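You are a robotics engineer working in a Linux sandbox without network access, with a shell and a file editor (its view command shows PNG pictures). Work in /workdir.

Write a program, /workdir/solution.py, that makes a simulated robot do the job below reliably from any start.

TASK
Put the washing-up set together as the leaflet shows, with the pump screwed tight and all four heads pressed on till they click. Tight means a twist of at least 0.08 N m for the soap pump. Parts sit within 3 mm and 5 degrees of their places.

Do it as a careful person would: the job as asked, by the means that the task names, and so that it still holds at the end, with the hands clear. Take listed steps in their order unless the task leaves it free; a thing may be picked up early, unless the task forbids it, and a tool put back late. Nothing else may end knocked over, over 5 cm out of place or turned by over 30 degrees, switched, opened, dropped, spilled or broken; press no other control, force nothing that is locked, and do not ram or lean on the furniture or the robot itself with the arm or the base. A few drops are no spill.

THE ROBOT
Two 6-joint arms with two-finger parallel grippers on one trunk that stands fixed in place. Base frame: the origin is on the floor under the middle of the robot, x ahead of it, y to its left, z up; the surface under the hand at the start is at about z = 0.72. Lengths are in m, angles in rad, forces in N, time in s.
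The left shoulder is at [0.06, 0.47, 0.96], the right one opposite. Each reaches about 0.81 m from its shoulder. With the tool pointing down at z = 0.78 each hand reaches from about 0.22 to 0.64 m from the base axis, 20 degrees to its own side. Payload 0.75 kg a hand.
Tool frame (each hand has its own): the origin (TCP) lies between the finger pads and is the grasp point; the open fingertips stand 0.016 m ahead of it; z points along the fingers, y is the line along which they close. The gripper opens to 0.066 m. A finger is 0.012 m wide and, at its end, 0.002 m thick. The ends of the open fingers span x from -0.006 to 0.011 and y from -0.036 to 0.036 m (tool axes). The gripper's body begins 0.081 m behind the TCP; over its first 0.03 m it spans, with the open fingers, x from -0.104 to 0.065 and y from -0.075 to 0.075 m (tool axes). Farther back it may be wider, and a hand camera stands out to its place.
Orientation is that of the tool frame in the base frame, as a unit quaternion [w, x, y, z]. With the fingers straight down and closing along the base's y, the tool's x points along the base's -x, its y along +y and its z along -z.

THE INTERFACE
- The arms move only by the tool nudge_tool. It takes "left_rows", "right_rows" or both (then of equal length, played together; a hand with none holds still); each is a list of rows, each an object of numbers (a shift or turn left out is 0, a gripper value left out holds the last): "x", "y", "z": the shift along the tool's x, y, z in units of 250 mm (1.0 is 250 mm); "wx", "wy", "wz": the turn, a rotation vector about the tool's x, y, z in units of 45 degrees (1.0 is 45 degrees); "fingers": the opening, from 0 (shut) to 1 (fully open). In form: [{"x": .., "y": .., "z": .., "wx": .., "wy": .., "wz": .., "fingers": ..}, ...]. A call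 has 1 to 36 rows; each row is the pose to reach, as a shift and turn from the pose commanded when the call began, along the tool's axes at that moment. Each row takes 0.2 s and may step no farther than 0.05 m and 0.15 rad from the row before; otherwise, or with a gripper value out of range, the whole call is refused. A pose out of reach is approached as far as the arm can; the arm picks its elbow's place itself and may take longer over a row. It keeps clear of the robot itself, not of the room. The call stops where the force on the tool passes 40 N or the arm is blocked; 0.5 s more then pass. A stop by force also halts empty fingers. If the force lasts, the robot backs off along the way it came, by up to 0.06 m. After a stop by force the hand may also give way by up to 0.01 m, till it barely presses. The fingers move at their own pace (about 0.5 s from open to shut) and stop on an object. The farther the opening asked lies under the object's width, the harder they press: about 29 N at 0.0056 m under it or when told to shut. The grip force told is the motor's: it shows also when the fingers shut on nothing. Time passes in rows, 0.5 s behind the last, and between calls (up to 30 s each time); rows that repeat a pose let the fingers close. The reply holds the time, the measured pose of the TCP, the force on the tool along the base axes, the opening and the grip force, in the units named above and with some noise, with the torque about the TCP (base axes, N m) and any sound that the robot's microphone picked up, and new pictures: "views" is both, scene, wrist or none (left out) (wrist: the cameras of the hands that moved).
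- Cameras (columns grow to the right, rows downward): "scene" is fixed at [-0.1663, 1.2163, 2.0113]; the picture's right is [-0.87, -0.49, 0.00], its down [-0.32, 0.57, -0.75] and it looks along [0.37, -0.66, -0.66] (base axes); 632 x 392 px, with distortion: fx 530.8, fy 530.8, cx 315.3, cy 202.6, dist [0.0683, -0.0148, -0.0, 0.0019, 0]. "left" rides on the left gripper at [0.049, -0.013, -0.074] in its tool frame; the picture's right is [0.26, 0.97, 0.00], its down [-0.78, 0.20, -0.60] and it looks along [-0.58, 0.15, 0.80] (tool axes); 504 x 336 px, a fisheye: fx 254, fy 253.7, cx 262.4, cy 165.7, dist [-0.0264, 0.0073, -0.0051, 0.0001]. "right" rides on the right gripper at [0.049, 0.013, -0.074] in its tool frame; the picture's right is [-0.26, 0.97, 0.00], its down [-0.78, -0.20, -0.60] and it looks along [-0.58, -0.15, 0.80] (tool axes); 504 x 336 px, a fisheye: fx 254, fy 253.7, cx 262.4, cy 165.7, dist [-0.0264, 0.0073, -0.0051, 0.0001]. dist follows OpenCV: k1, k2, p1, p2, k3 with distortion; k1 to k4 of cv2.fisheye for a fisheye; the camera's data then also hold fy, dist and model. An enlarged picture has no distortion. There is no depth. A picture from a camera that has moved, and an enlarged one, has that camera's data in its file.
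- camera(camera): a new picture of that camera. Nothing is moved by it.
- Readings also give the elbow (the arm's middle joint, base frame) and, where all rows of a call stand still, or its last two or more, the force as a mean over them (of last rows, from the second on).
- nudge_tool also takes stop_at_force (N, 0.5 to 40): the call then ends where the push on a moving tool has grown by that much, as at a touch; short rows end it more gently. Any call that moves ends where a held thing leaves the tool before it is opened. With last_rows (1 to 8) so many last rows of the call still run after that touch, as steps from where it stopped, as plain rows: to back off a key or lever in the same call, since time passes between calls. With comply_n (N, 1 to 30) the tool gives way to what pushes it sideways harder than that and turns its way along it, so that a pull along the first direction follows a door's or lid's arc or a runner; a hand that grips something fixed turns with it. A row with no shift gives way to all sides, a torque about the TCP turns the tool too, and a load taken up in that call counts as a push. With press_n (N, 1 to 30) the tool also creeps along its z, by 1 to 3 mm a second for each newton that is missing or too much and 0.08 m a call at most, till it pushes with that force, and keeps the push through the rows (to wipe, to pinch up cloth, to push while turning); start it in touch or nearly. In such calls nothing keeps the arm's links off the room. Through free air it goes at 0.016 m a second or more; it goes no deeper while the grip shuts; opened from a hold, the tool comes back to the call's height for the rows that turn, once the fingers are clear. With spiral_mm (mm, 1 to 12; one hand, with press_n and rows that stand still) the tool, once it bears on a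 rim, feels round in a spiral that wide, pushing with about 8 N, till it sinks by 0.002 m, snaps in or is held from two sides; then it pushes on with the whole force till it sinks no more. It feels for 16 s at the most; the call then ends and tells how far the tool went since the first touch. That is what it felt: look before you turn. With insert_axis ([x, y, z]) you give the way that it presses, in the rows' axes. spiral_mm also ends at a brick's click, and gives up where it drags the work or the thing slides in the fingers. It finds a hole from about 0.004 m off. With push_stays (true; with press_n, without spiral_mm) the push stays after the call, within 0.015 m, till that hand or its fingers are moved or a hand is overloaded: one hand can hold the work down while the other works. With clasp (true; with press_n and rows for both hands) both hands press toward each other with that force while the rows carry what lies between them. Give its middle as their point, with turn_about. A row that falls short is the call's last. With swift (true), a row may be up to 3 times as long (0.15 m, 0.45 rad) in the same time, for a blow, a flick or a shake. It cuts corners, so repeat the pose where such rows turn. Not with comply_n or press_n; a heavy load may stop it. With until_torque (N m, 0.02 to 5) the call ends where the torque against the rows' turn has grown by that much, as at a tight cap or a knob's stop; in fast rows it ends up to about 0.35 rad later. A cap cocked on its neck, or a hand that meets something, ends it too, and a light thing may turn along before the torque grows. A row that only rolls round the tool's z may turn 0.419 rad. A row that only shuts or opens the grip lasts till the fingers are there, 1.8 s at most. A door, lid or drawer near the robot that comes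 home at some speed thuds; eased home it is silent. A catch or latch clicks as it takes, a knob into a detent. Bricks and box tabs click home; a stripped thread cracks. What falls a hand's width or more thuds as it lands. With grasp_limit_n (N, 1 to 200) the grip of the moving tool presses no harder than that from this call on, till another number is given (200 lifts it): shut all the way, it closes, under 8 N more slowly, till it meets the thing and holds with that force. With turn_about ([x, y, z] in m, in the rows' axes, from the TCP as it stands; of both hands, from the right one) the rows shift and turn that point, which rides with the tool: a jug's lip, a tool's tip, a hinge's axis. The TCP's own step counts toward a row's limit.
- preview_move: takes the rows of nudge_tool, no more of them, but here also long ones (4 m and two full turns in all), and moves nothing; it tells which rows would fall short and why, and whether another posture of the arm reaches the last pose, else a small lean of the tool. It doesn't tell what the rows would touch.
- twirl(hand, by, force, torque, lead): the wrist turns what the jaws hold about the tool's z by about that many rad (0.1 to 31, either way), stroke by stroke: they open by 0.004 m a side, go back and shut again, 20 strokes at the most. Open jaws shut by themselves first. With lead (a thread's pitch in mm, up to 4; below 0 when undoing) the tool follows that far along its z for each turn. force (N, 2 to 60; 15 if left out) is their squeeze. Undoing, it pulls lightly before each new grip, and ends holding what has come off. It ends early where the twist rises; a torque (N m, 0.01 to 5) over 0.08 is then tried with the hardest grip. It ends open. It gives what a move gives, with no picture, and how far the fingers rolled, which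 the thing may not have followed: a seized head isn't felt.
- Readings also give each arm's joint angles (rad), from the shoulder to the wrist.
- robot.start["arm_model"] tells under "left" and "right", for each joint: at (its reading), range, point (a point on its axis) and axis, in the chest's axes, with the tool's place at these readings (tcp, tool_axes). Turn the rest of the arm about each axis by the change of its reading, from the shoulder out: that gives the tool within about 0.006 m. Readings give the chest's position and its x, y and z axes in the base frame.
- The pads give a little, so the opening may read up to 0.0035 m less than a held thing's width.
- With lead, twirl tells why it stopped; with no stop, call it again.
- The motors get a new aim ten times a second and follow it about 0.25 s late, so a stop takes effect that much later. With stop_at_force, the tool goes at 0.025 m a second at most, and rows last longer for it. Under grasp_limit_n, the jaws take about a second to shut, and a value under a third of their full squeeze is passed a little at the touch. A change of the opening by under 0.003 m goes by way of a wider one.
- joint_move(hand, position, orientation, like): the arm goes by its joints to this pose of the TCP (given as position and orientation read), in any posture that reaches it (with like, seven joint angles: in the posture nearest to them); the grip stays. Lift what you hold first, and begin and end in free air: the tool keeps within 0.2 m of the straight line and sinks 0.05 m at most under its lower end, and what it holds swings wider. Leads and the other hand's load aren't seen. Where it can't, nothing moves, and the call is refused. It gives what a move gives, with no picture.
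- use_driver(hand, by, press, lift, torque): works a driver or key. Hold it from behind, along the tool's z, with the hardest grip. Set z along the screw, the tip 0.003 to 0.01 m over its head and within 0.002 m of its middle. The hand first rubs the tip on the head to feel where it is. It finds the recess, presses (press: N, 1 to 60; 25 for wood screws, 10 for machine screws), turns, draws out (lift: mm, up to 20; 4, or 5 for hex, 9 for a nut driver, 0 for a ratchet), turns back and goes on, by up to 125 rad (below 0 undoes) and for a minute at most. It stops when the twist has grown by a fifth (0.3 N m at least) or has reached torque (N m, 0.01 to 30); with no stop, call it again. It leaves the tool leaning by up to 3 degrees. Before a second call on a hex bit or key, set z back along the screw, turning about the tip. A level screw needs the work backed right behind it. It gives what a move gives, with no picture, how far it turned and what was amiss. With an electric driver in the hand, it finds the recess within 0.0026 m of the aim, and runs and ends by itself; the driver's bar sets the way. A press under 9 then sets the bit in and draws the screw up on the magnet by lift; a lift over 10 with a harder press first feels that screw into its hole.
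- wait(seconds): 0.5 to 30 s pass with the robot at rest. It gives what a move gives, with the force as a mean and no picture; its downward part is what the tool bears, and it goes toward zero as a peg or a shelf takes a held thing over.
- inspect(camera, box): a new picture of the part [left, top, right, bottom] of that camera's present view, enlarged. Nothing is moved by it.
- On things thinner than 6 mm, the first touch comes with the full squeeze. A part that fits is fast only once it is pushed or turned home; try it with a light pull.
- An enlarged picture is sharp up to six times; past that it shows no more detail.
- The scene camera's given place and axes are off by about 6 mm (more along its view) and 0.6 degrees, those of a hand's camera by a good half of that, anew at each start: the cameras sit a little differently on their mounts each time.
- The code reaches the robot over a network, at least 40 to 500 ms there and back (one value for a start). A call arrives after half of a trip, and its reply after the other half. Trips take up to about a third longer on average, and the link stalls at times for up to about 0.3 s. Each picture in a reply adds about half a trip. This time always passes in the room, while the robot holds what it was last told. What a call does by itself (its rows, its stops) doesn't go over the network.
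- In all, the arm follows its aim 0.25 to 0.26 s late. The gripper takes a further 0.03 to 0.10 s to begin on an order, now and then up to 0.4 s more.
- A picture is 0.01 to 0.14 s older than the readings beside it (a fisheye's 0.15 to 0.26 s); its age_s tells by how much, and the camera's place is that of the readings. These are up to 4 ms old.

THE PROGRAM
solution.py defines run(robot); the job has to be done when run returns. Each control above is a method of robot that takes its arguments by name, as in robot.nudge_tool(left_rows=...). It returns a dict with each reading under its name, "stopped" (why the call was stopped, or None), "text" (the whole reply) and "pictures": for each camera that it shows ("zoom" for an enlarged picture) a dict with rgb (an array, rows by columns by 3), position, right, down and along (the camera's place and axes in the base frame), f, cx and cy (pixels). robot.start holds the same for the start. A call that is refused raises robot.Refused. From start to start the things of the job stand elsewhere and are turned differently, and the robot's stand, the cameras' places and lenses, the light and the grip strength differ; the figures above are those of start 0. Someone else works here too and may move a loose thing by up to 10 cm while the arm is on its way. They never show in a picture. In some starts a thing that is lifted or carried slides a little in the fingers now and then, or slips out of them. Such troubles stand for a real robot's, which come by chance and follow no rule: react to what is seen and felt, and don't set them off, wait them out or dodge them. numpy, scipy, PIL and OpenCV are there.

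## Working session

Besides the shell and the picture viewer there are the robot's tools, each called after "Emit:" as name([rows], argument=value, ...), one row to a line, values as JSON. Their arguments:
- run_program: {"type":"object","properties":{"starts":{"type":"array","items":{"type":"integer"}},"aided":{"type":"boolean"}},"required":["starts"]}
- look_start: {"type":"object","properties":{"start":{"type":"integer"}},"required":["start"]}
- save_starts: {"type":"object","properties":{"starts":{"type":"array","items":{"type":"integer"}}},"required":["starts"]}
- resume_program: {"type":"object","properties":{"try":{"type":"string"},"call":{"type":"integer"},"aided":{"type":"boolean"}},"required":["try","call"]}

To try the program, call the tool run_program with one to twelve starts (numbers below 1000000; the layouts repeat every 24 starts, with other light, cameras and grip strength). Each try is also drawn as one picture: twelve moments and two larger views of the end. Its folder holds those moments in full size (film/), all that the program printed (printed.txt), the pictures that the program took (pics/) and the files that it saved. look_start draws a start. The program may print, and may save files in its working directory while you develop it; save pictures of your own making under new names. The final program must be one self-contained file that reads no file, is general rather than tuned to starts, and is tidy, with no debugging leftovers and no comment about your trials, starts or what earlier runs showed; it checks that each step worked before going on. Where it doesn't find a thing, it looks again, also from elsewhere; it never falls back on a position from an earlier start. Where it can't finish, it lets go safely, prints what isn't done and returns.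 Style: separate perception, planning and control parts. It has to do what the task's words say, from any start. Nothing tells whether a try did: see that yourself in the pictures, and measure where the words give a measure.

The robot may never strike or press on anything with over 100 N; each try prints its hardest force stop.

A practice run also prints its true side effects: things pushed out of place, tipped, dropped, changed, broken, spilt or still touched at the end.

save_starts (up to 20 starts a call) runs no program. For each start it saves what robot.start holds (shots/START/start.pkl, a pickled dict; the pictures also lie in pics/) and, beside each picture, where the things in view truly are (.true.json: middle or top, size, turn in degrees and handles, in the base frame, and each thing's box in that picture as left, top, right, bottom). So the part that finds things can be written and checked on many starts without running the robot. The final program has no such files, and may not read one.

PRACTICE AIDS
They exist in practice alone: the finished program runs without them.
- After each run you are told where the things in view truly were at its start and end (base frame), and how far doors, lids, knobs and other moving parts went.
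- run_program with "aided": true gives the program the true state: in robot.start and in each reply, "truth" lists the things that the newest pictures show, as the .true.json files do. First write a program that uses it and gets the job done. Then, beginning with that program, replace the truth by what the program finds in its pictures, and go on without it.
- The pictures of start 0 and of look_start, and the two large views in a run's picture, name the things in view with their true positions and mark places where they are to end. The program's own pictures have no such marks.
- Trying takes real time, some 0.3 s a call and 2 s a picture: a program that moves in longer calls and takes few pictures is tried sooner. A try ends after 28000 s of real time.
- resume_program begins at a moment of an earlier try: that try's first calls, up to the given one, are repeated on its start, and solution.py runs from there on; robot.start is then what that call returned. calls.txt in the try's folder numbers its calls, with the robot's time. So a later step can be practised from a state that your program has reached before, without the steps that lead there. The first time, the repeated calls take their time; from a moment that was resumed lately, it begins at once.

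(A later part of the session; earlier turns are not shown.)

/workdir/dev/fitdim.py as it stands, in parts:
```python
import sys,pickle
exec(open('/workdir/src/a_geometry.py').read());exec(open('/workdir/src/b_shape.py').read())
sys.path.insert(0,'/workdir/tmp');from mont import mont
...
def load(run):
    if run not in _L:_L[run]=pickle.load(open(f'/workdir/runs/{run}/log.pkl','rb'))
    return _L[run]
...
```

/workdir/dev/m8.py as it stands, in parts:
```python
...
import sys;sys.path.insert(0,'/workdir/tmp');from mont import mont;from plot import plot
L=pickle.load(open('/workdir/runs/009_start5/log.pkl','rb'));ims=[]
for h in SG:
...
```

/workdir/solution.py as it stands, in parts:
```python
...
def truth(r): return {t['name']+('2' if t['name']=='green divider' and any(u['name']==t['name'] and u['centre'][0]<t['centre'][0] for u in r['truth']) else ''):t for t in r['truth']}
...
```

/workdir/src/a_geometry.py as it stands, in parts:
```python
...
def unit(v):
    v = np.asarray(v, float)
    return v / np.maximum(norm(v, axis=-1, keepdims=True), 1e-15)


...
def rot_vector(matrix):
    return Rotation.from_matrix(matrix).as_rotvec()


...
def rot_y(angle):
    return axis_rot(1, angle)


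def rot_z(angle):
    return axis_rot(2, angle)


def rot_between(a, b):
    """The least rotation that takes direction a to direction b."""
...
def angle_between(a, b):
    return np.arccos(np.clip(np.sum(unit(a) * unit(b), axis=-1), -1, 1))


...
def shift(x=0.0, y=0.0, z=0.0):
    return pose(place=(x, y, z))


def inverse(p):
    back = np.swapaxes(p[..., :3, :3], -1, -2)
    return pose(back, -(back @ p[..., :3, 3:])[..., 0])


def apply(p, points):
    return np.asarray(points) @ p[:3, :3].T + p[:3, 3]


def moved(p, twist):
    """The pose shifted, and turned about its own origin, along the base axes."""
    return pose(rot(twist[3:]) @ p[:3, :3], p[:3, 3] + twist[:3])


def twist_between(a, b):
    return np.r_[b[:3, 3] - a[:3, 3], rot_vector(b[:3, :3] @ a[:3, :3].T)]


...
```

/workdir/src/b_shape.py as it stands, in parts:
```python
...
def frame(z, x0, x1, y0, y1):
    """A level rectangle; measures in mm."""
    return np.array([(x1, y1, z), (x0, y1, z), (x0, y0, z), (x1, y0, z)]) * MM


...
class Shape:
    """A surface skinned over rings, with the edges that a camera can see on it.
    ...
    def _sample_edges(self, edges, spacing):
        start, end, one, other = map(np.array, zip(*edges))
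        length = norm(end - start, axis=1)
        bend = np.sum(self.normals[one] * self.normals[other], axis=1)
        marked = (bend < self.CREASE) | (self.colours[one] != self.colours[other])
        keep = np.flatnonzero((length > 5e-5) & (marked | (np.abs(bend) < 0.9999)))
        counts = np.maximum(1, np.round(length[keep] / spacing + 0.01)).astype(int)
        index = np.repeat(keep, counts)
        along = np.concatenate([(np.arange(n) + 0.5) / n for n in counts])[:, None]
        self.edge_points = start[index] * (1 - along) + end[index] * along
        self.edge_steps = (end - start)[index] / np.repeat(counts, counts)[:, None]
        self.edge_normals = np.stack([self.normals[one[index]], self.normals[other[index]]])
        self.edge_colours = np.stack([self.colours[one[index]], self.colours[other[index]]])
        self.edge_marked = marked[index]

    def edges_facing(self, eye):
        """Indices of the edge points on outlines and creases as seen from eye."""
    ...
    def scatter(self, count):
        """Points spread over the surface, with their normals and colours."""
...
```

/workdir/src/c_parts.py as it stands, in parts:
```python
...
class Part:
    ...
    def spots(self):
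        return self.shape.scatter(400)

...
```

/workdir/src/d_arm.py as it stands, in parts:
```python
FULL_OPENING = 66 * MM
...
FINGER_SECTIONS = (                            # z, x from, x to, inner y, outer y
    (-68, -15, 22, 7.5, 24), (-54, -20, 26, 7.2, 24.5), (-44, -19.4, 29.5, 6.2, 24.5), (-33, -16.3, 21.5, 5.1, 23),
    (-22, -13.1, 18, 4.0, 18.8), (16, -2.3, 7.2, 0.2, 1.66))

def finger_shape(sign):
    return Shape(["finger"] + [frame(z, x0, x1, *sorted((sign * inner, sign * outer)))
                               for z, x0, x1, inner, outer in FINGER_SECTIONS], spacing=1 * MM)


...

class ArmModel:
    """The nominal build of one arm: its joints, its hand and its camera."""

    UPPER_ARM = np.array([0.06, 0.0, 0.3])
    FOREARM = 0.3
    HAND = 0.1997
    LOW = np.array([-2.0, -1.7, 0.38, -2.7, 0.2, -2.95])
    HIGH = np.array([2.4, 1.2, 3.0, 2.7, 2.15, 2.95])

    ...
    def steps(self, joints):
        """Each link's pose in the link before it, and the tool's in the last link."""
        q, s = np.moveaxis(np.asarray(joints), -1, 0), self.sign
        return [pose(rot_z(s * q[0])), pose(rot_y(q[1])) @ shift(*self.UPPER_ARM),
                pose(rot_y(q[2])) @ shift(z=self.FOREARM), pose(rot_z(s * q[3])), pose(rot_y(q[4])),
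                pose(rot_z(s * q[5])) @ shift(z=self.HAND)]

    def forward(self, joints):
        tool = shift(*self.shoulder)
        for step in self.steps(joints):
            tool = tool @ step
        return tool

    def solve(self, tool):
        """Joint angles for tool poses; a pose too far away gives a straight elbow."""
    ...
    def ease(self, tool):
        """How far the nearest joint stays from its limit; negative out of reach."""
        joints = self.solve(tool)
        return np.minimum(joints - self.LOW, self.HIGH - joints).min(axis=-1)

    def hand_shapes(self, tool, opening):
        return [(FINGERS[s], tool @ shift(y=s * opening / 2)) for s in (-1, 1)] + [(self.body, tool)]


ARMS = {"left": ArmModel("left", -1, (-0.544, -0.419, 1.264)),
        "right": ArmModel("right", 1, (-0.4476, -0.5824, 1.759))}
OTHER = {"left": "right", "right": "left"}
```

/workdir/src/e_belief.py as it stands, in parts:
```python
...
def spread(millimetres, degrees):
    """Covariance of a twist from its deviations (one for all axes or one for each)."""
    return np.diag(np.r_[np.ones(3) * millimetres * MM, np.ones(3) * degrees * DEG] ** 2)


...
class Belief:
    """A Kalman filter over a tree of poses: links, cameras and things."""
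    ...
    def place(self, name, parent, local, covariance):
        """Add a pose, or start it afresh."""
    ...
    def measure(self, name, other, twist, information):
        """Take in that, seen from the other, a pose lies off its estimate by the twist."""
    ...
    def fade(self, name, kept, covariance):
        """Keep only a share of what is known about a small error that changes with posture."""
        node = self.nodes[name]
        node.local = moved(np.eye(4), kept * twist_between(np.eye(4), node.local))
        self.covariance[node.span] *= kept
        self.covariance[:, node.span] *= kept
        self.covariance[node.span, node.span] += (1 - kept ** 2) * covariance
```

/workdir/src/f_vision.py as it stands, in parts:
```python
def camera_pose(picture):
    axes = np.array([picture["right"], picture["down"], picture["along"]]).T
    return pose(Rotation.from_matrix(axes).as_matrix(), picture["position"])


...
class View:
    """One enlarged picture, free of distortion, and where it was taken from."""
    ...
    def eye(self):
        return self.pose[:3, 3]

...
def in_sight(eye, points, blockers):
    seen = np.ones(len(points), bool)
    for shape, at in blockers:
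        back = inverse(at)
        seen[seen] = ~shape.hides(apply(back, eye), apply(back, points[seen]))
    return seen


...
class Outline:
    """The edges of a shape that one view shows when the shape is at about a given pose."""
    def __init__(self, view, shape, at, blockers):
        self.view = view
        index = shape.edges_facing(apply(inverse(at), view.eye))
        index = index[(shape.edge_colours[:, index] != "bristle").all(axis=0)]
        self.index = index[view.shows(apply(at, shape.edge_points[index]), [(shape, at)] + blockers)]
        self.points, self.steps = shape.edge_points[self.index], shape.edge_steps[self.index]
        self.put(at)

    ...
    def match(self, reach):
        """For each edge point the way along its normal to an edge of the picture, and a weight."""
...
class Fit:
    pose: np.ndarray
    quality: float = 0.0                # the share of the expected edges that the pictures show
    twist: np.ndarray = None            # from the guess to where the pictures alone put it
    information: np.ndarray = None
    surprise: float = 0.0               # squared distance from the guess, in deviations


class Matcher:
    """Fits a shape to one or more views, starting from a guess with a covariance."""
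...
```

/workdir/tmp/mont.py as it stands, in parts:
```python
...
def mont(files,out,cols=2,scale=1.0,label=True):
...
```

```bash
cd /workdir && python - <<'E'
p='/workdir/src/f_vision.py';s=open(p).read()
s=s.replace('''        index = index[(shape.edge_colours[:, index] != "bristle").all(axis=0)]\n''','''        index = index[shape.edge_sharp[index]]\n''')
open(p,'w').write(s)
p='/workdir/src/b_shape.py';s=open(p).read()
s=s.replace('''        self.edge_marked = marked[index]\n''','''        self.edge_marked = marked[index]\n        self.edge_sharp = ~np.isin(self.edge_colours, ("bristle", "cut")).any(axis=0)\n''')
open(p,'w').write(s)
p='/workdir/src/d_arm.py';s=open(p).read()
a=s.index('def finger_shape');b=s.index('class ArmModel')
s=s[:a]+'''def finger_rings(sign, gap=0):
    return [frame(z, x0, x1, *sorted((sign * (inner + gap / 2), sign * (outer + gap / 2))))
            for z, x0, x1, inner, outer in FINGER_SECTIONS]


FINGERS = {sign: Shape(["finger"] + finger_rings(sign)) for sign in (-1, 1)}
OPEN_FINGERTIPS = Shape(*[["cut", rings[-2], "finger", rings[-1]]
                          for rings in (finger_rings(sign, FULL_OPENING / MM) for sign in (-1, 1))], spacing=1 * MM)


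'''+s[b:]
open(p,'w').write(s)
E
cat > src/g_world.py <<'E'


class World:
    """Where the arms truly are and where the things are, as far as it has been seen."""

    SLACK = spread(0.35, 0.1)
    SHAKE = spread(0.08, 0.03)
    LINK_ERRORS = (spread(3, (0.4, 0.4, 1.5)), spread(0.4, (0.12, 1.2, 0.12)), spread(0.4, (0.12, 1.5, 0.12)),
                   spread(0.4, (0.12, 0.12, 2.5)), spread(0.3, (0.12, 2.5, 0.12)), spread(0.7, (0.12, 0.12, 3)))

    def __init__(self, start):
        self.belief = Belief()
        self.known = set()
        self.readings, self.joints, self.openings, self.held = {}, {}, {}, {}
        for side, arm in ARMS.items():
            parent = None
            for k, error in enumerate(self.LINK_ERRORS):
                self.belief.place(f"{side} link {k}", parent, np.eye(4) if k else shift(*arm.shoulder), error)
                parent = f"{side} link {k}"
            self.belief.place(arm.tool, parent, np.eye(4), self.SLACK)
            self.belief.place(arm.camera, arm.tool, arm.mount, spread((3.5, 3, 5), 0.5))
        self.read(start)

    def read(self, reply):
        for side in ARMS:
            w, x, y, z = reply[f"{side}_orientation"]
            self.set_reading(side, pose(Rotation.from_quat([x, y, z, w]).as_matrix(), reply[f"{side}_position"]))
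            self.openings[side] = reply[f"{side}_gripper_width"]

    def set_reading(self, side, reading):
        arm = ARMS[side]
        joints = arm.solve(reading)
        way = norm(joints - self.joints.get(side, joints))
        self.readings[side], self.joints[side] = reading, joints
        for k, step in enumerate(arm.steps(joints)):
            self.belief.nodes[f"{side} link {k}"].onward = step
        self.belief.fade(arm.tool, np.exp(-way / 0.5), self.SLACK)

    def tool(self, side):
        return self.belief.pose(ARMS[side].tool)

    def mount(self, side):
        return self.belief.nodes[ARMS[side].camera].local

    def tool_at(self, side, joints):
        """Where the tool truly is at these joint readings."""
        tool = np.eye(4)
        for k, step in enumerate(ARMS[side].steps(joints)):
            tool = tool @ self.belief.nodes[f"{side} link {k}"].local @ step
        return tool @ self.belief.nodes[ARMS[side].tool].local

    def reading_for(self, side, tool):
        """What the arm reads when its tool truly has this pose."""
        arm, reading = ARMS[side], tool
        for _ in range(3):
            joints = arm.solve(reading)
            reading = arm.forward(joints) @ inverse(self.tool_at(side, joints)) @ tool
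        return reading

    def pose(self, part):
        return self.belief.pose(part.name)

    def middle(self, part):
        return apply(self.pose(part), part.shape.middle)

    def put(self, part, local, covariance, parent=None):
        self.belief.place(part.name, parent, local, covariance)
        self.known.add(part)

    def shapes(self, without=()):
        return [(part.shape, self.pose(part)) for part in THINGS if part in self.known and part not in without]

    def hands(self):
        return [item for side, arm in ARMS.items() for item in arm.hand_shapes(self.tool(side), self.openings[side])]


class Eyes:
    """Takes pictures with the hands' cameras and brings the world's poses in line with them."""

    WIDE = (140, 0, 385, 245)

    def __init__(self, robot, world):
        self.robot, self.world = robot, world
        self.lenses = {side: robot.start["pictures"][side] for side in ARMS}
        self.offsets = {side: [] for side in ARMS}

    def shoot(self, side, box):
        picture = self.robot.inspect(camera=side, box=[int(edge) for edge in box])["pictures"]["zoom"]
        world, arm = self.world, ARMS[side]
        reading = camera_pose(picture) @ inverse(arm.mount)
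        self.offsets[side].append(world.readings[side][:3, 3] - reading[:3, 3])
        world.set_reading(side, shift(*np.median(self.offsets[side], axis=0)) @ reading)
        world.belief.place("picture", arm.camera, np.eye(4), world.SHAKE)
        return View(picture, world.belief.pose("picture"), world.hands())

    def box_around(self, side, points, margin):
        """The part of the fisheye's picture that holds the points, with a margin in metres."""
        lens = self.lenses[side]
        local = apply(inverse(self.world.belief.pose(ARMS[side].camera)), points)
        pixels = unit(local[:, :2]) * angle_between(local, UP)[:, None] * lens["f"] + [lens["cx"], lens["cy"]]
        low, high = pixels.min(axis=0), pixels.max(axis=0)
        half = np.clip((high - low).max() / 2 + margin / norm(local, axis=1).mean() * lens["f"], 55, 150)
        centre = np.clip((low + high) / 2, half, np.array(lens["rgb"].shape[1::-1]) - 1 - half)
        return np.r_[centre - half, centre + half]

    def follow(self, view, name, shape, blockers, least):
        """Match a shape in the newest view; a good match corrects the belief."""
        belief = self.world.belief
        fit = Matcher([view], shape, belief.pose(name), belief.doubt(name, "picture"), blockers).fit()
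        if fit.quality >= least:
            belief.measure(name, "picture", fit.twist, fit.information)
            view.pose, view.hands = belief.pose("picture"), self.world.hands()
        return fit

    def track(self, view, part, least=0.4):
        return self.follow(view, part.name, part.shape, self.world.shapes([part]), least).quality >= least

    def track_fingers(self, view, side):
        hands, view.hands = view.hands, []
        if self.follow(view, ARMS[side].tool, OPEN_FINGERTIPS, [], 0.4).quality < 0.4:
            view.hands = hands

    def look(self, side, *parts, focus=None):
        """Take a picture of the parts and say of each whether it was where it was expected."""
        world = self.world
        if focus is None:
            focus = np.vstack([apply(world.pose(part), part.shape.corners) for part in parts])
        doubt = max(np.trace(world.belief.doubt(part.name, ARMS[side].camera)[:3, :3]) for part in parts)
        view = self.shoot(side, self.box_around(side, focus, 8 * MM + 1.5 * np.sqrt(doubt)))
        return [self.track(view, part) for part in parts]
E
cat > src/i_routes.py <<'E'


# ======================================================================================
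# Planning: free room, routes, viewpoints and grasps
# ======================================================================================

class Relief:
    """The heights of the table and of all on it, for telling how much room points have."""

    CELL = 2 * MM
    CORNER = np.array([0.0, -0.9])
    CELLS = (520, 860)
    RADII = np.array([0, 2, 4, 8, 12, 20, 30, 44]) * MM

    def __init__(self, world, without=()):
        heights = np.full(self.CELLS, TABLE, np.float32)
        for part in world.known - set(without) - set(world.held.values()):
            points = apply(world.pose(part), part.cloud)
            np.maximum.at(heights, self._cells(points), points[:, 2].astype(np.float32))
        sizes = np.round(2 * self.RADII / self.CELL).astype(int) + 1
        self.layers = np.dstack([cv2.dilate(heights, cv2.getStructuringElement(cv2.MORPH_ELLIPSE, (n, n))) for n in sizes])

    def _cells(self, points):
        cells = np.clip(((points[..., :2] - self.CORNER) / self.CELL).astype(int), 0, np.array(self.CELLS) - 1)
        return cells[..., 0], cells[..., 1]

    def heights(self, points):
        return self.layers[self._cells(points) + (0,)]

    def room(self, points):
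        """Each point's distance from the relief, up to the largest radius; negative inside it."""
        above = points[..., 2:].astype(np.float32) - self.layers[self._cells(points)]
        beside = np.hypot(np.maximum(above[..., 1:], 0), self.RADII[:-1].astype(np.float32)).min(axis=-1)
        return np.minimum(np.minimum(above[..., 0], beside), self.RADII[-1])


def spread_points(poses, points):
    """The points at each pose of a stack."""
    return points @ np.swapaxes(poses[..., :3, :3], -1, -2) + poses[..., None, :3, 3]


def finger_points(opening):
    sections = np.array(FINGER_SECTIONS, float)
    points = []
    for z in (16, 12, 8, 3, -2, -8, -15, -22, -32, -44, -54):
        x0, x1, inner, outer = (np.interp(z, sections[:, 0], sections[:, k]) for k in range(1, 5))
        points += [(x, sign * (y + opening / MM / 2), z)
                   for x in (x0, (x0 + x1) / 2, x1) for y in (inner, outer) for sign in (-1, 1)]
    return np.array(points) * MM


class Bulk:
    """Points that stand for a hand and its load in the tool frame, each with a radius."""

    def __init__(self, side, opening, load=np.zeros((0, 3))):
        groups = ((finger_points(opening), 0), (ARMS[side].body.scatter(170)[0], 10 * MM), (load, 2 * MM))
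        self.points = np.vstack([points for points, _ in groups])
        self.radii = np.concatenate([np.full(len(points), radius) for points, radius in groups])

    @classmethod
    def of(cls, world, side):
        if side not in world.held:
            return cls(side, FULL_OPENING)
        part = world.held[side]
        return cls(side, world.openings[side], apply(inverse(world.tool(side)) @ world.pose(part), part.spots[0][::3]))

    def room(self, relief, tools):
        return (relief.room(spread_points(tools, self.points)) - self.radii).min(axis=-1)


HAND_BALLS = np.array([(2, 0, 0, 42), (3, 0, -45, 58), (3, 55, -80, 30), (3, -55, -80, 30), (48, 0, -86, 30),
                       (-78, 0, -107, 45), (0, 0, -125, 50), (0, 0, -195, 55)]) * MM


def arm_balls(side, tools):
    """Centres and radii of balls that cover the hand and the forearm at each tool pose."""
    arm = ARMS[side]
    waist, upper = arm.steps(arm.solve(tools))[:2]
    elbow = (waist @ upper)[..., None, :3, 3] + arm.shoulder
    hand = spread_points(tools, HAND_BALLS[:, :3])
    share = np.linspace(0, 0.8, 5)[:, None]
    forearm = elbow * (1 - share) + hand[..., -1:, :] * share
    return np.concatenate([hand, forearm], axis=-2), np.r_[HAND_BALLS[:, 3], np.full(5, 55 * MM)]


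def room_between_arms(side, tools, other_tool):
    centres, radii = arm_balls(side, tools)
    others, _ = arm_balls(OTHER[side], other_tool)
    return (norm(centres[..., None, :] - others, axis=-1) - radii[:, None] - radii).min(axis=(-1, -2))


def joint_path(side, corners):
    """Joint angles along straight joint moves, in steps that one row can take."""
    arm, path = ARMS[side], []
    for a, b in zip(corners, corners[1:]):
        poses = arm.forward(np.linspace(a, b, 21))
        way = norm(np.diff(poses[:, :3, 3], axis=0), axis=1).max()
        turn = norm(rot_vector(poses[1:, :3, :3] @ np.swapaxes(poses[:-1, :3, :3], 1, 2)), axis=1).max()
        count = int(np.ceil(max(20 * way / 0.045, 20 * turn / 0.14, np.abs(b - a).max() / 0.25)))
        path.extend(np.linspace(a, b, count + 1)[1:])
    return np.array(path or corners[-1:])


def plan_route(world, relief, side, goal):
    """The lowest joint path to a tool pose that keeps the hand and its load clear of things."""
    arm, bulk = ARMS[side], Bulk.of(world, side)
    ends = np.array([world.joints[side], arm.solve(world.reading_for(side, goal))])
    tools = world.tool_at(side, ends)
    places, room = tools[:, :3, 3], bulk.room(relief, tools)
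    reach = norm(places[:, :2] - arm.shoulder[:2], axis=1)
    best = -np.inf, None
    for height in [0, *(places[:, 2].max() + np.array([0, 0.025, 0.05, 0.08, 0.12, 0.16, 0.22]))]:
        raised = ends.copy()
        raised[:, 1] -= np.minimum(np.maximum(height - places[:, 2], 0) / reach, 0.7)
        corners = [ends[0], *raised, ends[1]]
        way = world.tool_at(side, np.vstack([np.linspace(a, b, n) for a, b, n in zip(corners, corners[1:], (6, 30, 6))]))
        wanted = (room - 3 * MM + 0.25 * norm(way[:, None, :3, 3] - places, axis=2)).min(axis=1)
        spare = (bulk.room(relief, way) - np.minimum(wanted, 28 * MM)).min()
        if spare > best[0]:
            best = spare, corners
        if spare >= 0:
            break
    return joint_path(side, best[1])


def viewing_pose(world, side, target, sight, distance, roll=0.0, raised=17 * DEG):
    """Tool poses that look along the sight lines at a target, which shows above the fingertips."""
    mount = world.mount(side)
    ahead = mount[:3, :3] @ [0, -np.sin(raised), np.cos(raised)]
    outward = target - ARMS[side].shoulder
    heading, pitch = np.arctan2(sight[..., 1], sight[..., 0]), angle_between(sight, -UP)
    facing = rot_z(heading) @ rot_y(-pitch) @ rot_z(np.arctan2(outward[1], outward[0]) - heading + roll)
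    rotation = facing @ rot_y(np.pi) @ rot_between(ahead, UP)
    return pose(rotation, target - sight * np.asarray(distance)[..., None] - rotation @ mount[:3, 3])


def sight_line(heading, pitch):
    """The direction that leans by pitch from straight down toward the heading."""
    return np.stack([np.sin(pitch) * np.cos(heading), np.sin(pitch) * np.sin(heading), -np.cos(pitch)], axis=-1)


def plan_view(world, relief, side, points, blockers, distance, liking):
    """A free tool pose from which the points are in sight; liking rates sight lines and rolls."""
    arm, target = ARMS[side], points.mean(axis=0)
    heading, pitch, roll, stretch = (a.ravel() for a in np.meshgrid(
        np.arange(0, 360, 15) * DEG, np.arange(5, 80, 10) * DEG, np.arange(-90, 91, 30) * DEG, (1, 1.25, 1.6)))
    sight = sight_line(heading, pitch)
    tools = viewing_pose(world, side, target, sight, distance * stretch, roll)
    joints = arm.solve(tools)
    cost = (stretch - 1 - liking(sight, roll) + 0.08 * np.abs(joints - world.joints[side]).max(axis=1)
            + 0.1 * np.abs(joints[:, 3]) + np.where(arm.ease(tools) > 0.12, 0, np.inf))
    order = np.argsort(cost)[:min(600, np.isfinite(cost).sum())]
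    free = ((Bulk.of(world, side).room(relief, tools[order]) > 25 * MM)
            & (room_between_arms(side, tools[order], world.tool(OTHER[side])) > 25 * MM)
            & (arm.ease(world.reading_for(side, tools[order])) > 0.03))
    best = np.inf, None
    for k in order[free][:150]:
        if cost[k] >= best[0]:
            break
        hidden = 1 - in_sight(target - sight[k] * distance * stretch[k], points, blockers).mean()
        if cost[k] + 2 * hidden < best[0]:
            best = cost[k] + 2 * hidden, tools[k]
    return best[1]
E
cat > src/k_motion.py <<'E'


# ======================================================================================
# Control: moving the arms
# ======================================================================================

class Trouble(Exception):
    """A step did not go as planned."""


class Motion:
    """Moves the tools to true poses. The soft joints trail their aim; a trim makes up for it."""

    ROWS = 20

    def __init__(self, robot, world):
        self.robot, self.world = robot, world
        self.reply = robot.start
        self.aims = dict(world.readings)
        self.trims = {side: np.zeros(6) for side in ARMS}

    def _row(self, side, aim, opening):
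        step = inverse(self.aims[side]) @ aim
        values = np.r_[step[:3, 3] / 0.25, rot_vector(step[:3, :3]) / (45 * DEG)]
        row = dict(zip(("x", "y", "z", "wx", "wy", "wz"), values.tolist()))
        if opening is not None:
            row["fingers"] = float(np.clip(opening / FULL_OPENING, 0, 1))
        return row

    def take(self, reply):
        self.reply = reply
        self.world.read(reply)

    def play(self, paths, opening=None, **options):
        """Send each hand along its list of aims; tells whether that ran to the end."""
        count = max(len(path) for path in paths.values())
        for first in range(0, count, self.ROWS):
            rows = range(first, min(first + self.ROWS, count))
            aims = {side: [path[min(k, len(path) - 1)] for k in rows] for side, path in paths.items()}
            self.take(self.robot.nudge_tool(**options, **{
                f"{side}_rows": [self._row(side, aim, opening) for aim in aims[side]] for side in aims}))
            for side in aims:
                self.aims[side] = aims[side][-1]
                if self.reply["stopped"]:
                    self.restart(side)
            if self.reply["stopped"]:
                return False
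        return True

    def restart(self, side):
        """The robot has set an aim of its own, near where the tool is."""
        self.aims[side], self.trims[side] = self.world.readings[side], np.zeros(6)

    def travel(self, goals, opening=None):
        """Bring tools to their goals through free air."""
        world = self.world
        relief = Relief(world)
        paths = {side: ARMS[side].forward(plan_route(world, relief, side, goal)) for side, goal in goals.items()}
        for side, path in paths.items():
            other = OTHER[side]
            if other not in goals and room_between_arms(side, path, world.readings[other]).min() < 10 * MM:
                self.park(other)
            self.trims[side] = np.zeros(6)
        if not self.play({side: [*path, path[-1]] for side, path in paths.items()}, opening):
            raise Trouble(f"a move stopped early: {self.reply['stopped']}")

    def park(self, *sides):
        relief = Relief(self.world)
        self.play({side: ARMS[side].forward(plan_route(self.world, relief, side, ARMS[side].forward(ARMS[side].PARKED)))
                   for side in sides})

    def line(self, side, goal, pace=15 * MM, opening=None, **options):
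        """Move a tool straight to a pose, by at most pace in each row."""
        start = self.aims[side]
        way = twist_between(start, moved(self.world.reading_for(side, goal), self.trims[side]))
        count = int(max(norm(way[:3]) / pace, norm(way[3:]) / 0.1)) + 1
        return self.play({side: [moved(start, way * k / count) for k in range(1, count + 1)]}, opening, **options)

    def grip(self, side, opening, rows=3, **options):
        self.play({side: [self.aims[side]] * rows}, opening, **options)

    def settle(self, side, goal, point, within, rounds=8):
        """Trim the aim till a point that rides with the tool is where the goal pose has it."""
        for _ in range(rounds):
            tool = self.world.tool(side)
            error, miss = twist_between(tool, goal), apply(goal, point) - apply(tool, point)
            if norm(miss / within) < 1 and norm(error[3:]) < 0.6 * DEG:
                return True
            self.trims[side] = np.clip(self.trims[side] + 0.9 * error, -self.MOST_TRIM, self.MOST_TRIM)
            self.line(side, goal)
        return False

    MOST_TRIM = np.r_[np.array([8, 8, 20]) * MM, np.full(3, 3 * DEG)]
E
sed -i 's/^    HIGH = np.array(\[2.4.*$/&\n    PARKED = np.array([0.2, -0.15, 1.6, 0.0, 1.5, 0.0])/' src/d_arm.py
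cat > dev/harness.py <<'E'


# ---------------------------------------------------------------- dev harness
import pickle, time, traceback, copy
np.set_printoptions(precision=2, suppress=True, linewidth=200)
LOG = []; NOTES = []; T0 = time.time()
def note(*a):
    NOTES.append(f"[{REC.n if 'REC' in globals() else 0}] " + ' '.join(str(np.round(x, 2)) if isinstance(x, (float, np.floating, np.ndarray)) else str(x) for x in a))
def tw(t): return np.r_[t[:3] / MM, t[3:] / DEG]
class Recorder:
    def __init__(s, robot):
        s.robot = robot; s.start = robot.start; s.Refused = robot.Refused; s.n = 0; s.truth = {}; s.spent = 0
        s.keep('start', {}, robot.start)
    def keep(s, name, kw, r):
        r2 = dict(r); r2['pictures'] = {k: {a: b for a, b in p.items() if a != 'rgb'} for k, p in (r.get('pictures') or {}).items()}
        LOG.append(('call', s.n, name, kw, r2))
        seen = {}
        for t in r.get('truth') or []: seen.setdefault(t['name'], []).append(t)
        for k, v in seen.items():
            if len(v) >= len(s.truth.get(k, [])): s.truth[k] = v
        extra = [l for l in r.get('text', '').split('\n') if not l.startswith(('left_', 'right_', 'time_s', 'chest', 'left joints', 'right joints'))]
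        if name not in ('inspect', 'start') and (extra or r.get('stopped')): note('TEXT', name, r.get('stopped'), extra)
    def __getattr__(s, name):
        def call(**kw):
            t = time.time(); r = getattr(s.robot, name)(**kw); s.spent += time.time() - t
            s.n += 1; s.keep(name, kw, r); return r
        return call
SHAPE_NAMES = {id(p.shape): p.name for p in THINGS}
SHAPE_NAMES.update({id(FINGERS[1]): 'f+', id(FINGERS[-1]): 'f-', id(OPEN_FINGERTIPS): 'tips', **{id(a.body): s for s, a in ARMS.items()}})
def named(l): return [(SHAPE_NAMES[id(s)], p.astype(np.float32)) for s, p in l]
_follow = Eyes.follow
def follow(self, view, name, shape, blockers, *a, **k):
    b = self.world.belief
    e = dict(n=REC.n, name=name, shape=SHAPE_NAMES[id(shape)], cam=view.pose, guess=b.pose(name), cov=b.doubt(name, 'picture'), hands=named(view.hands), blockers=named(blockers), side=b.nodes['picture'].parent.split()[0])
    fit = _follow(self, view, name, shape, blockers, *a, **k)
    e.update(pose=fit.pose, q=fit.quality, after=b.pose(name), cam2=view.pose, joints=dict(self.world.joints), info=fit.information, twist=fit.twist); LOG.append(('fit', e))
    note('  see', e['side'][0], name, 'q', fit.quality, 'sur', fit.surprise, 'd', tw(twist_between(e['guess'], fit.pose)), 'sd', tw(np.sqrt(np.diag(e['cov']))).round(1))
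    return fit
Eyes.follow = follow
TRUE_NAMES = {'stand': 'stone sink stand', 'holder': 'white sponge holder', 'divider 1': 'green divider', 'divider 2': 'green divider', 'dispenser': 'green soap dispenser', 'pump': 'soap pump', 'pump head': 'pump head', 'blue block': 'blue scouring block', 'pink block': 'pink sponge block', 'teal head': 'teal bottle brush head', 'orange head': 'orange pot brush head', 'purple head': 'purple sponge head', 'beech board': 'beech drying board', 'walnut board': 'walnut drying board', **{c + ' handle': c + ' tipped brush handle' for c in SOCKETS}}
def true_entry(part, truth=None):
    l = sorted((truth or REC.truth).get(TRUE_NAMES[part.name], []), key=lambda t: t['centre'][0])
    return (l[-1] if part.name == 'divider 2' else l[0]) if l else None
def true_upright(part):
    t = true_entry(part)
    if 'board' in part.name: return shift(*t['centre'][:2], TABLE)
    P = pose(rot_z(t['yaw'] * DEG), t['centre']) @ shift(*-part.shape.middle)
    if part is STAND: P[2, 3] = TABLE
    return P
def run(robot):
    global REC
    REC = Recorder(robot)
    try: main(REC)
    except Exception: note(traceback.format_exc()); print(traceback.format_exc()[-600:])
    finally:
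        pickle.dump(LOG, open('log.pkl', 'wb')); open('notes.txt', 'w').write('\n'.join(NOTES) + '\n')
        print('calls', REC.n, 'real', round(time.time() - T0), 'in calls', round(REC.spent), 'cpu', round(time.process_time()))
E
cat > build.sh <<'E'
#!/bin/bash
# build.sh [experiment file]: with an argument, a logged development build
cd /workdir
if [ -z "$1" ]; then cat src/*.py > solution.py; else cat src/*.py | sed 's/^def run(robot)/def main(robot)/' | cat - dev/harness.py "$@" > solution.py; fi
python -c "import solution" && wc -l solution.py
E
chmod +x build.sh
cat > dev/x0.py <<'E'
def survey_goal(w, side, x, y, roll):
    t = np.array([x, y, TABLE + .02]); o = t - ARMS[side].shoulder
    tools = viewing_pose(w, side, t, sight_line(np.arctan2(o[1], o[0]), np.arange(10, 70, 4) * DEG), 0.33, roll * DEG, 10 * DEG)
    return tools[np.argmax(ARMS[side].ease(tools) > 0.25)]
def calibrate(w, e, m, n=6):
    w.put(STAND, true_upright(STAND), spread((8, 8, 0.1), (0.02, 0.02, 3)))
    for side in ARMS:
        t = w.middle(STAND); o = t - ARMS[side].shoulder; h = np.arctan2(o[1], o[0])
        for k, (dh, p, r, d) in enumerate(((0, 15, 0, .3), (40, 45, 0, .26), (0, 20, 75, .24), (0, 55, 0, .25), (0, 20, -75, .24), (-40, 45, 0, .26))[:n]):
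            want = sight_line(h + dh * DEG, p * DEG)
            g = plan_view(w, Relief(w), side, apply(w.pose(STAND), STAND.spots[0][::20]), [], d, lambda s, roll: -3 * angle_between(s, want) - np.abs(roll - r * DEG))
            m.travel({side: g})
            if k < 2: e.track_fingers(e.shoot(side, (130, 60, 395, 280)), side)
            e.look(side, STAND)
        m.park(side)
E
cat > dev/x1.py <<'E'
def main(robot):
    import os; print(os.getcwd(), os.cpu_count(), os.path.exists('/workdir/src'))
    w = World(robot.start); e = Eyes(robot, w); m = Motion(robot, w)
    k = 0
    for j, (yl, yr) in enumerate(((.46, -.07), (.29, -.24), (.12, -.41), (-.05, -.58))):
        for x in (.36, .54, .72)[::1 if j % 2 == 0 else -1]:
            k += 1; r = (-20, 20)[k % 2]
            m.travel({'left': survey_goal(w, 'left', x, yl, r), 'right': survey_goal(w, 'right', x, yr, r)})
            for side in ARMS: e.shoot(side, e.WIDE)
    m.park('left', 'right')
    for p in THINGS:
        if true_entry(p): w.put(p, true_upright(p), spread(3, 2))
    calibrate(w, e, m)
E
./build.sh dev/x0.py dev/x1.py
cat > dev/fake.py <<'E'
"""kinematic stand-in robot with blank pictures, to catch crashes"""
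import sys,pickle,os;sys.path.insert(0,'/workdir')
import solution as S,numpy as np
from scipy.spatial.transform import Rotation
class Fake:
    class Refused(Exception):pass
    def __init__(s,run):
        s.start=pickle.load(open(f'/workdir/shots/{run}/start.pkl','rb'));s.P=dict(S.World(s.start).readings);s.w={h:.066 for h in s.P}
        import json,glob;s.start['truth']=json.load(open(f'/workdir/shots/{run}/pics/000_scene.true.json'))['things']
    def reply(s):
        r={k:v for k,v in s.start.items() if k!='pictures'};r['stopped']=None;r['text']=''
        for h,P in s.P.items():
            q=Rotation.from_matrix(P[:3,:3]).as_quat();r[h+'_orientation']=q[[3,0,1,2]];r[h+'_position']=P[:3,3];r[h+'_gripper_width']=s.w[h]
        return r
    def nudge_tool(s,**k):
        for h in s.P:
            P0=s.P[h]
            for row in k.get(h+'_rows',[]):
                P=P0@S.pose(S.rot(np.array([row['wx'],row['wy'],row['wz']])*np.pi/4),np.array([row['x'],row['y'],row['z']])*.25)
                t=S.twist_between(s.P[h],P);assert S.norm(t[:3])<=.05 and S.norm(t[3:])<=.15,t
                s.P[h]=P;s.w[h]=row.get('fingers',s.w[h]/.066)*.066
        return s.reply()
    def inspect(s,camera,box):
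        C=s.P[camera]@S.ARMS[camera].mount
        return dict(pictures=dict(zoom=dict(rgb=np.full((504,504,3),99,np.uint8),f=480,cx=252,cy=340,position=C[:3,3],right=C[:3,0],down=C[:3,1],along=C[:3,2])))
os.chdir('/workdir/tmp');S.run(Fake(sys.argv[1]))
E
python dev/fake.py 0; tail -3 tmp/notes.txt
```

```text
1231 solution.py
/workdir/tmp 2 True
calls 67 real 6 in calls 0 cpu 11
[65] TEXT nudge_tool None ['']
[66]   see r stand q 0.0 sur 0.0 d [0. 0. 0. 0. 0. 0.] sd [20.1 24.9 17.5  3.3  2.3  4.6]
[67] TEXT nudge_tool None ['']
```

Emit:
run_program(starts=[0,3], aided=true)

```text
start 0: the program ran to its end; ended at 43 s after 31 calls; force stops 0; side effects: none; picture: runs/010_start0/film.png
truly, at the start (base frame, m): stone sink stand middle [0.373, 0.003, 0.748], turned 129.0 degrees; white sponge holder middle [0.66, 0.41, 0.76], turned 174.0 degrees; green divider middle [0.493, 0.225, 0.768], turned -90.0 degrees; green divider middle [0.552, 0.225, 0.768], turned -90.0 degrees; green soap dispenser middle [0.376, 0.419, 0.744], turned 6.0 degrees; pink sponge block middle [0.37, 0.311, 0.762], turned 104.0 degrees; blue scouring block middle [0.621, 0.326, 0.771], turned 25.0 degrees; teal tipped brush handle middle [0.695, -0.385, 0.784], turned -90.0 degrees; orange tipped brush handle middle [0.695, -0.225, 0.784], turned -90.0 degrees; purple tipped brush handle middle [0.695, -0.305, 0.784], turned -90.0 degrees; soap pump middle [0.562, 0.457, 0.736], turned 17.0 degrees; pump head middle [0.595, 0.152, 0.73], turned -121.0 degrees; teal bottle brush head middle [0.538, -0.256, 0.764], turned 35.0 degrees; orange pot brush head middle [0.556, -0.471, 0.745], turned 179.0 degrees; purple sponge head middle [0.395, -0.287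, 0.739], turned 77.0 degrees; beech drying board middle [0.6, 0.295, 0.749], turned -90.0 degrees
truly, at the end (base frame, m): stone sink stand middle [0.373, 0.003, 0.748], turned 129.0 degrees; white sponge holder middle [0.66, 0.41, 0.76], turned 174.0 degrees; green divider middle [0.493, 0.225, 0.768], turned -90.0 degrees; green divider middle [0.552, 0.225, 0.768], turned -90.0 degrees; green soap dispenser middle [0.376, 0.419, 0.744], turned 6.0 degrees; pink sponge block middle [0.37, 0.311, 0.762], turned 104.0 degrees; blue scouring block middle [0.621, 0.326, 0.771], turned 25.0 degrees; teal tipped brush handle middle [0.695, -0.385, 0.784], turned -90.0 degrees; orange tipped brush handle middle [0.695, -0.225, 0.784], turned -90.0 degrees; purple tipped brush handle middle [0.695, -0.305, 0.784], turned -90.0 degrees; soap pump middle [0.562, 0.457, 0.736], turned 17.0 degrees; pump head middle [0.595, 0.152, 0.73], turned -121.0 degrees; teal bottle brush head middle [0.538, -0.256, 0.764], turned 35.0 degrees; orange pot brush head middle [0.556, -0.471, 0.745], turned 179.0 degrees; purple sponge head middle [0.395, -0.287, 0.739], turned 77.0 degrees; leaflet middle [0.836, -0.005, 0.853], turned -90.0 degrees
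/workdir/runs/010_start0 2 True
[self._row(side, aim, opening) for aim in aims[side]] for side in aims}))
        ^^^^^^^^^^^^^^^^^^^^^^^^^^^^^^^^^^^^^^^^^^^^^^^^^^^^^^^^^^^^^^^^^^^^^^^^^^^^^^^^^^^^^^^^
  File "solution.py", line 1171, in call
    t = time.time(); r = getattr(s.robot, name)(**kw); s.spent += time.time() - t
                         ~~~~~~~~~~~~~~~~~~~~~~^^^^^^
           ~~~~~~~~~~~~^^
Refused: row 1 steps farther than a row can; nothing moved

calls 30 real 39 in calls 37 cpu 2

start 3: the program ran to its end; ended at 38 s after 31 calls; force stops 0; side effects: none; picture: runs/010_start3/film.png
truly, at the start (base frame, m): stone sink stand middle [0.547, -0.008, 0.748], turned -54.0 degrees; white sponge holder middle [0.714, 0.305, 0.758], turned -45.0 degrees; green divider middle [0.443, 0.225, 0.768], turned -90.0 degrees; green divider middle [0.502, 0.225, 0.768], turned -90.0 degrees; green soap dispenser middle [0.293, 0.174, 0.77], turned -110.0 degrees; pink sponge block middle [0.326, 0.266, 0.743], turned 84.0 degrees; blue scouring block middle [0.343, 0.419, 0.734], turned 15.0 degrees; teal tipped brush handle middle [0.645, -0.385, 0.784], turned -90.0 degrees; orange tipped brush handle middle [0.645, -0.225, 0.784], turned -90.0 degrees; purple tipped brush handle middle [0.645, -0.305, 0.784], turned -90.0 degrees; soap pump middle [0.414, 0.333, 0.743], turned 120.0 degrees; pump head middle [0.548, 0.462, 0.73], turned 70.0 degrees; teal bottle brush head middle [0.381, -0.135, 0.755], turned 5.0 degrees; orange pot brush head middle [0.466, -0.299, 0.754], turned 111.0 degrees; purple sponge head middle [0.395, -0.249, 0.753], turned 129.0 degrees; beech drying board middle [0.55, 0.295, 0.749], turned -90.0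 degrees
truly, at the end (base frame, m): stone sink stand middle [0.547, -0.008, 0.748], turned -54.0 degrees; white sponge holder middle [0.714, 0.305, 0.758], turned -45.0 degrees; green divider middle [0.443, 0.225, 0.768], turned -90.0 degrees; green divider middle [0.502, 0.225, 0.768], turned -90.0 degrees; green soap dispenser middle [0.293, 0.174, 0.77], turned -110.0 degrees; pink sponge block middle [0.326, 0.266, 0.743], turned 84.0 degrees; blue scouring block middle [0.343, 0.419, 0.734], turned 15.0 degrees; teal tipped brush handle middle [0.645, -0.385, 0.784], turned -90.0 degrees; orange tipped brush handle middle [0.645, -0.225, 0.784], turned -90.0 degrees; purple tipped brush handle middle [0.645, -0.305, 0.784], turned -90.0 degrees; soap pump middle [0.414, 0.333, 0.743], turned 120.0 degrees; pump head middle [0.548, 0.462, 0.73], turned 70.0 degrees; teal bottle brush head middle [0.381, -0.135, 0.755], turned 5.0 degrees; orange pot brush head middle [0.466, -0.299, 0.754], turned 111.0 degrees; purple sponge head middle [0.395, -0.249, 0.753], turned 129.0 degrees; leaflet middle [0.786, -0.005, 0.853], turned -90.0 degrees
/workdir/runs/010_start3 2 True
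[self._row(side, aim, opening) for aim in aims[side]] for side in aims}))
        ^^^^^^^^^^^^^^^^^^^^^^^^^^^^^^^^^^^^^^^^^^^^^^^^^^^^^^^^^^^^^^^^^^^^^^^^^^^^^^^^^^^^^^^^
  File "solution.py", line 1171, in call
    t = time.time(); r = getattr(s.robot, name)(**kw); s.spent += time.time() - t
                         ~~~~~~~~~~~~~~~~~~~~~~^^^^^^
           ~~~~~~~~~~~~^^
Refused: row 1 steps farther than a row can; nothing moved

calls 30 real 38 in calls 36 cpu 2
```

```bash
cd /workdir && python - <<'E'
p='/workdir/src/i_routes.py';s=open(p).read()
s=s.replace('def plan_route(world, relief, side, goal):','def plan_route(world, relief, side, aim, goal):').replace('ends = np.array([world.joints[side], arm','ends = np.array([arm.solve(aim), arm').replace('    return joint_path(side, best[1])','    return arm.forward(joint_path(side, best[1]))').replace('"""The lowest joint path to a tool pose that keeps the hand and its load clear of things."""','"""Aims along the lowest way to a tool pose that keeps the hand and its load clear of things."""')
open(p,'w').write(s)
p='/workdir/src/k_motion.py';s=open(p).read()
s=s.replace('ARMS[side].forward(plan_route(world, relief, side, goal))','plan_route(world, relief, side, self.aims[side], goal)').replace('ARMS[side].forward(plan_route(self.world, relief, side, ARMS[side].forward(ARMS[side].PARKED)))','plan_route(self.world, relief, side, self.aims[side], ARMS[side].forward(ARMS[side].PARKED))')
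open(p,'w').write(s)
E
./build.sh dev/x0.py dev/x1.py
cat > dev/off.py <<'E'
"""offline helpers: load a try, rebuild views, draw overlays"""
import sys,pickle,glob,json,os
os.environ['OPENBLAS_NUM_THREADS']='1'
exec(''.join(open(f).read() for f in sorted(glob.glob('/workdir/src/*.py')))+open('/workdir/dev/harness.py').read())
sys.path.insert(0,'/workdir/tmp');from mont import mont;from plot import plot
SH={p.name:p.shape for p in THINGS};SH.update({'f+':FINGERS[1],'f-':FINGERS[-1],'tips':OPEN_FINGERTIPS,**{s:a.body for s,a in ARMS.items()}})
PART={p.name:p for p in THINGS}
class Run:
    def __init__(s,name):
        s.dir='/workdir/runs/'+name;L=pickle.load(open(s.dir+'/log.pkl','rb'));s.L=L
        s.calls={e[1]:e[2:] for e in L if e[0]=='call'};s.fits=[e[1] for e in L if e[0]=='fit']
        s.shots=[n for n,c in s.calls.items() if c[0]=='inspect']
        s.files=dict(zip(s.shots,sorted(glob.glob(s.dir+'/pics/*_zoom.png'),key=lambda f:int(os.path.basename(f).split('_')[0]))))
    def pic(s,n):
        p=dict(s.calls[n][2]['pictures']['zoom']);p['rgb']=cv2.imread(s.files[n])[...,::-1].copy();return p
    def view(s,e): return View(s.pic(e['n']),e['cam'],un(e['hands']))
    def truth(s,upto=10**9):
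        T={}
        for n,c in s.calls.items():
            if n>upto: break
            seen={}
            for t in c[2].get('truth') or []: seen.setdefault(t['name'],[]).append(t)
            for k,v in seen.items():
                if len(v)>=len(T.get(k,[])):T[k]=v
        return T
def un(l): return [(SH[n],p.astype(float)) for n,p in l]
def bright(rgb):
    im=rgb[...,::-1].astype(float);return np.ascontiguousarray(np.clip((im/np.percentile(im,99))**.75*245,0,255).astype('uint8'))
def draw(v,items,text='',sc=1,blockers=()):
    im=cv2.resize(bright(v.rgb),None,fx=sc,fy=sc,interpolation=cv2.INTER_CUBIC)
    for sh,P,*col in items:
        o=Outline(v,sh,P,list(blockers))
        if not len(o.index): continue
        d,w=o.match(3)
        for p,ww in zip(o.pixels,w): cv2.circle(im,tuple((((p+.5)*sc-.5)*16).round().astype(int)),14,col[0] if col else (0,0,255) if ww<.3 else (255,0,0),-1,cv2.LINE_AA,4)
    cv2.putText(im,text,(3,20),0,.7,(0,0,0),4);cv2.putText(im,text,(3,20),0,.7,(0,255,255),2)
    return im
def shot(R,n,sc=1):
    F=[e for e in R.fits if e['n']==n]
    if not F:
        return draw(View(R.pic(n),np.eye(4),[]),[],str(n),sc)
    v=R.view(F[0])
    return draw(v,[(SH[e['shape']],v.pose@inverse(e['cam'])@e['pose']) for e in F],f"{n}{F[0]['side'][0]} "+' '.join(f"{e['q']:.2f}" for e in F),sc,un([b for b in F[0]['blockers'] if b[0] not in [e['shape'] for e in F]]))
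E
cat > show.py <<'E'
exec(open('/workdir/dev/off.py').read())
R=Run(sys.argv[1]);cols=int(sys.argv[2]);sc=float(sys.argv[3]);N=[]
for a in sys.argv[4:]:
    lo,_,hi=a.partition('-');N+=[n for n in R.shots if int(lo)<=n<=int(hi or lo)]
mont([shot(R,n,max(sc,1)) for n in N],'/workdir/tmp/a.png',cols,min(sc,1))
E
```

```text
1231 solution.py
```

Emit:
run_program(starts=[0], aided=true)

```text
start 0: the program ran to its end; ended at 47 s after 34 calls; force stops 0; side effects: none; picture: runs/011_start0/film.png
truly, at the start (base frame, m): stone sink stand middle [0.373, 0.003, 0.748], turned 129.0 degrees; white sponge holder middle [0.66, 0.41, 0.76], turned 174.0 degrees; green divider middle [0.493, 0.225, 0.768], turned -90.0 degrees; green divider middle [0.552, 0.225, 0.768], turned -90.0 degrees; green soap dispenser middle [0.376, 0.419, 0.744], turned 6.0 degrees; pink sponge block middle [0.37, 0.311, 0.762], turned 104.0 degrees; blue scouring block middle [0.621, 0.326, 0.771], turned 25.0 degrees; teal tipped brush handle middle [0.695, -0.385, 0.784], turned -90.0 degrees; orange tipped brush handle middle [0.695, -0.225, 0.784], turned -90.0 degrees; purple tipped brush handle middle [0.695, -0.305, 0.784], turned -90.0 degrees; soap pump middle [0.562, 0.457, 0.736], turned 17.0 degrees; pump head middle [0.595, 0.152, 0.73], turned -121.0 degrees; teal bottle brush head middle [0.538, -0.256, 0.764], turned 35.0 degrees; orange pot brush head middle [0.556, -0.471, 0.745], turned 179.0 degrees; purple sponge head middle [0.395, -0.287, 0.739], turned 77.0 degrees; beech drying board middle [0.6, 0.295, 0.749], turned -90.0 degrees
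truly, at the end (base frame, m): stone sink stand middle [0.373, 0.003, 0.748], turned 129.0 degrees; white sponge holder middle [0.66, 0.41, 0.76], turned 174.0 degrees; green divider middle [0.493, 0.225, 0.768], turned -90.0 degrees; green divider middle [0.552, 0.225, 0.768], turned -90.0 degrees; green soap dispenser middle [0.376, 0.419, 0.744], turned 6.0 degrees; pink sponge block middle [0.37, 0.311, 0.762], turned 104.0 degrees; blue scouring block middle [0.621, 0.326, 0.771], turned 25.0 degrees; teal tipped brush handle middle [0.695, -0.385, 0.784], turned -90.0 degrees; orange tipped brush handle middle [0.695, -0.225, 0.784], turned -90.0 degrees; purple tipped brush handle middle [0.695, -0.305, 0.784], turned -90.0 degrees; soap pump middle [0.562, 0.457, 0.736], turned 17.0 degrees; pump head middle [0.595, 0.152, 0.73], turned -121.0 degrees; teal bottle brush head middle [0.538, -0.256, 0.764], turned 35.0 degrees; orange pot brush head middle [0.556, -0.471, 0.745], turned 179.0 degrees; purple sponge head middle [0.395, -0.287, 0.739], turned 77.0 degrees; walnut drying board middle [0.6, -0.305, 0.737], turned -90.0 degrees
/workdir/runs/011_start0 2 True
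eback (most recent call last):
  File "solution.py", line 1199, in run
    try: main(REC)
         ~~~~^^^^^
  File "solution.py", line 1226, in main
    m.travel({'left': survey_goal(w, 'left', x, yl, r), 'right': survey_goal(w, 'right', x, yr, r)})
    ~~~~~~~~^^^^^^^^^^^^^^^^^^^^^^^^^^^^^^^^^^^^^^^^^^^^^^^^^^^^^^^^^^^^^^^^^^^^^^^^^^^^^^^^^^^^^^^^
  File "solution.py", line 1118, in travel
    raise Trouble(f"a move stopped early: {self.reply['stopped']}")
<run_path>.Trouble: a move stopped early: stopped in row 5 (right hand): the arm was blocked; the commanded pose is now the measured one

calls 34 real 39 in calls 38 cpu 2
```

```bash
cd /workdir && cat runs/011_start0/notes.txt | cut -c1-200; python show.py 011_start0 8 0.42 0-100
```

```text
[34] TEXT nudge_tool stopped in row 5 (right hand): the arm was blocked; the commanded pose is now the measured one ['stops so far: 1', 'stopped in row 5 (right hand): the arm was blocked; the command
[34] Traceback (most recent call last):
  File "solution.py", line 1199, in run
    try: main(REC)
         ~~~~^^^^^
  File "solution.py", line 1226, in main
    m.travel({'left': survey_goal(w, 'left', x, yl, r), 'right': survey_goal(w, 'right', x, yr, r)})
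    ~~~~~~~~^^^^^^^^^^^^^^^^^^^^^^^^^^^^^^^^^^^^^^^^^^^^^^^^^^^^^^^^^^^^^^^^^^^^^^^^^^^^^^^^^^^^^^^^
  File "solution.py", line 1118, in travel
    raise Trouble(f"a move stopped early: {self.reply['stopped']}")
<run_path>.Trouble: a move stopped early: stopped in row 5 (right hand): the arm was blocked; the commanded pose is now the measured one
```

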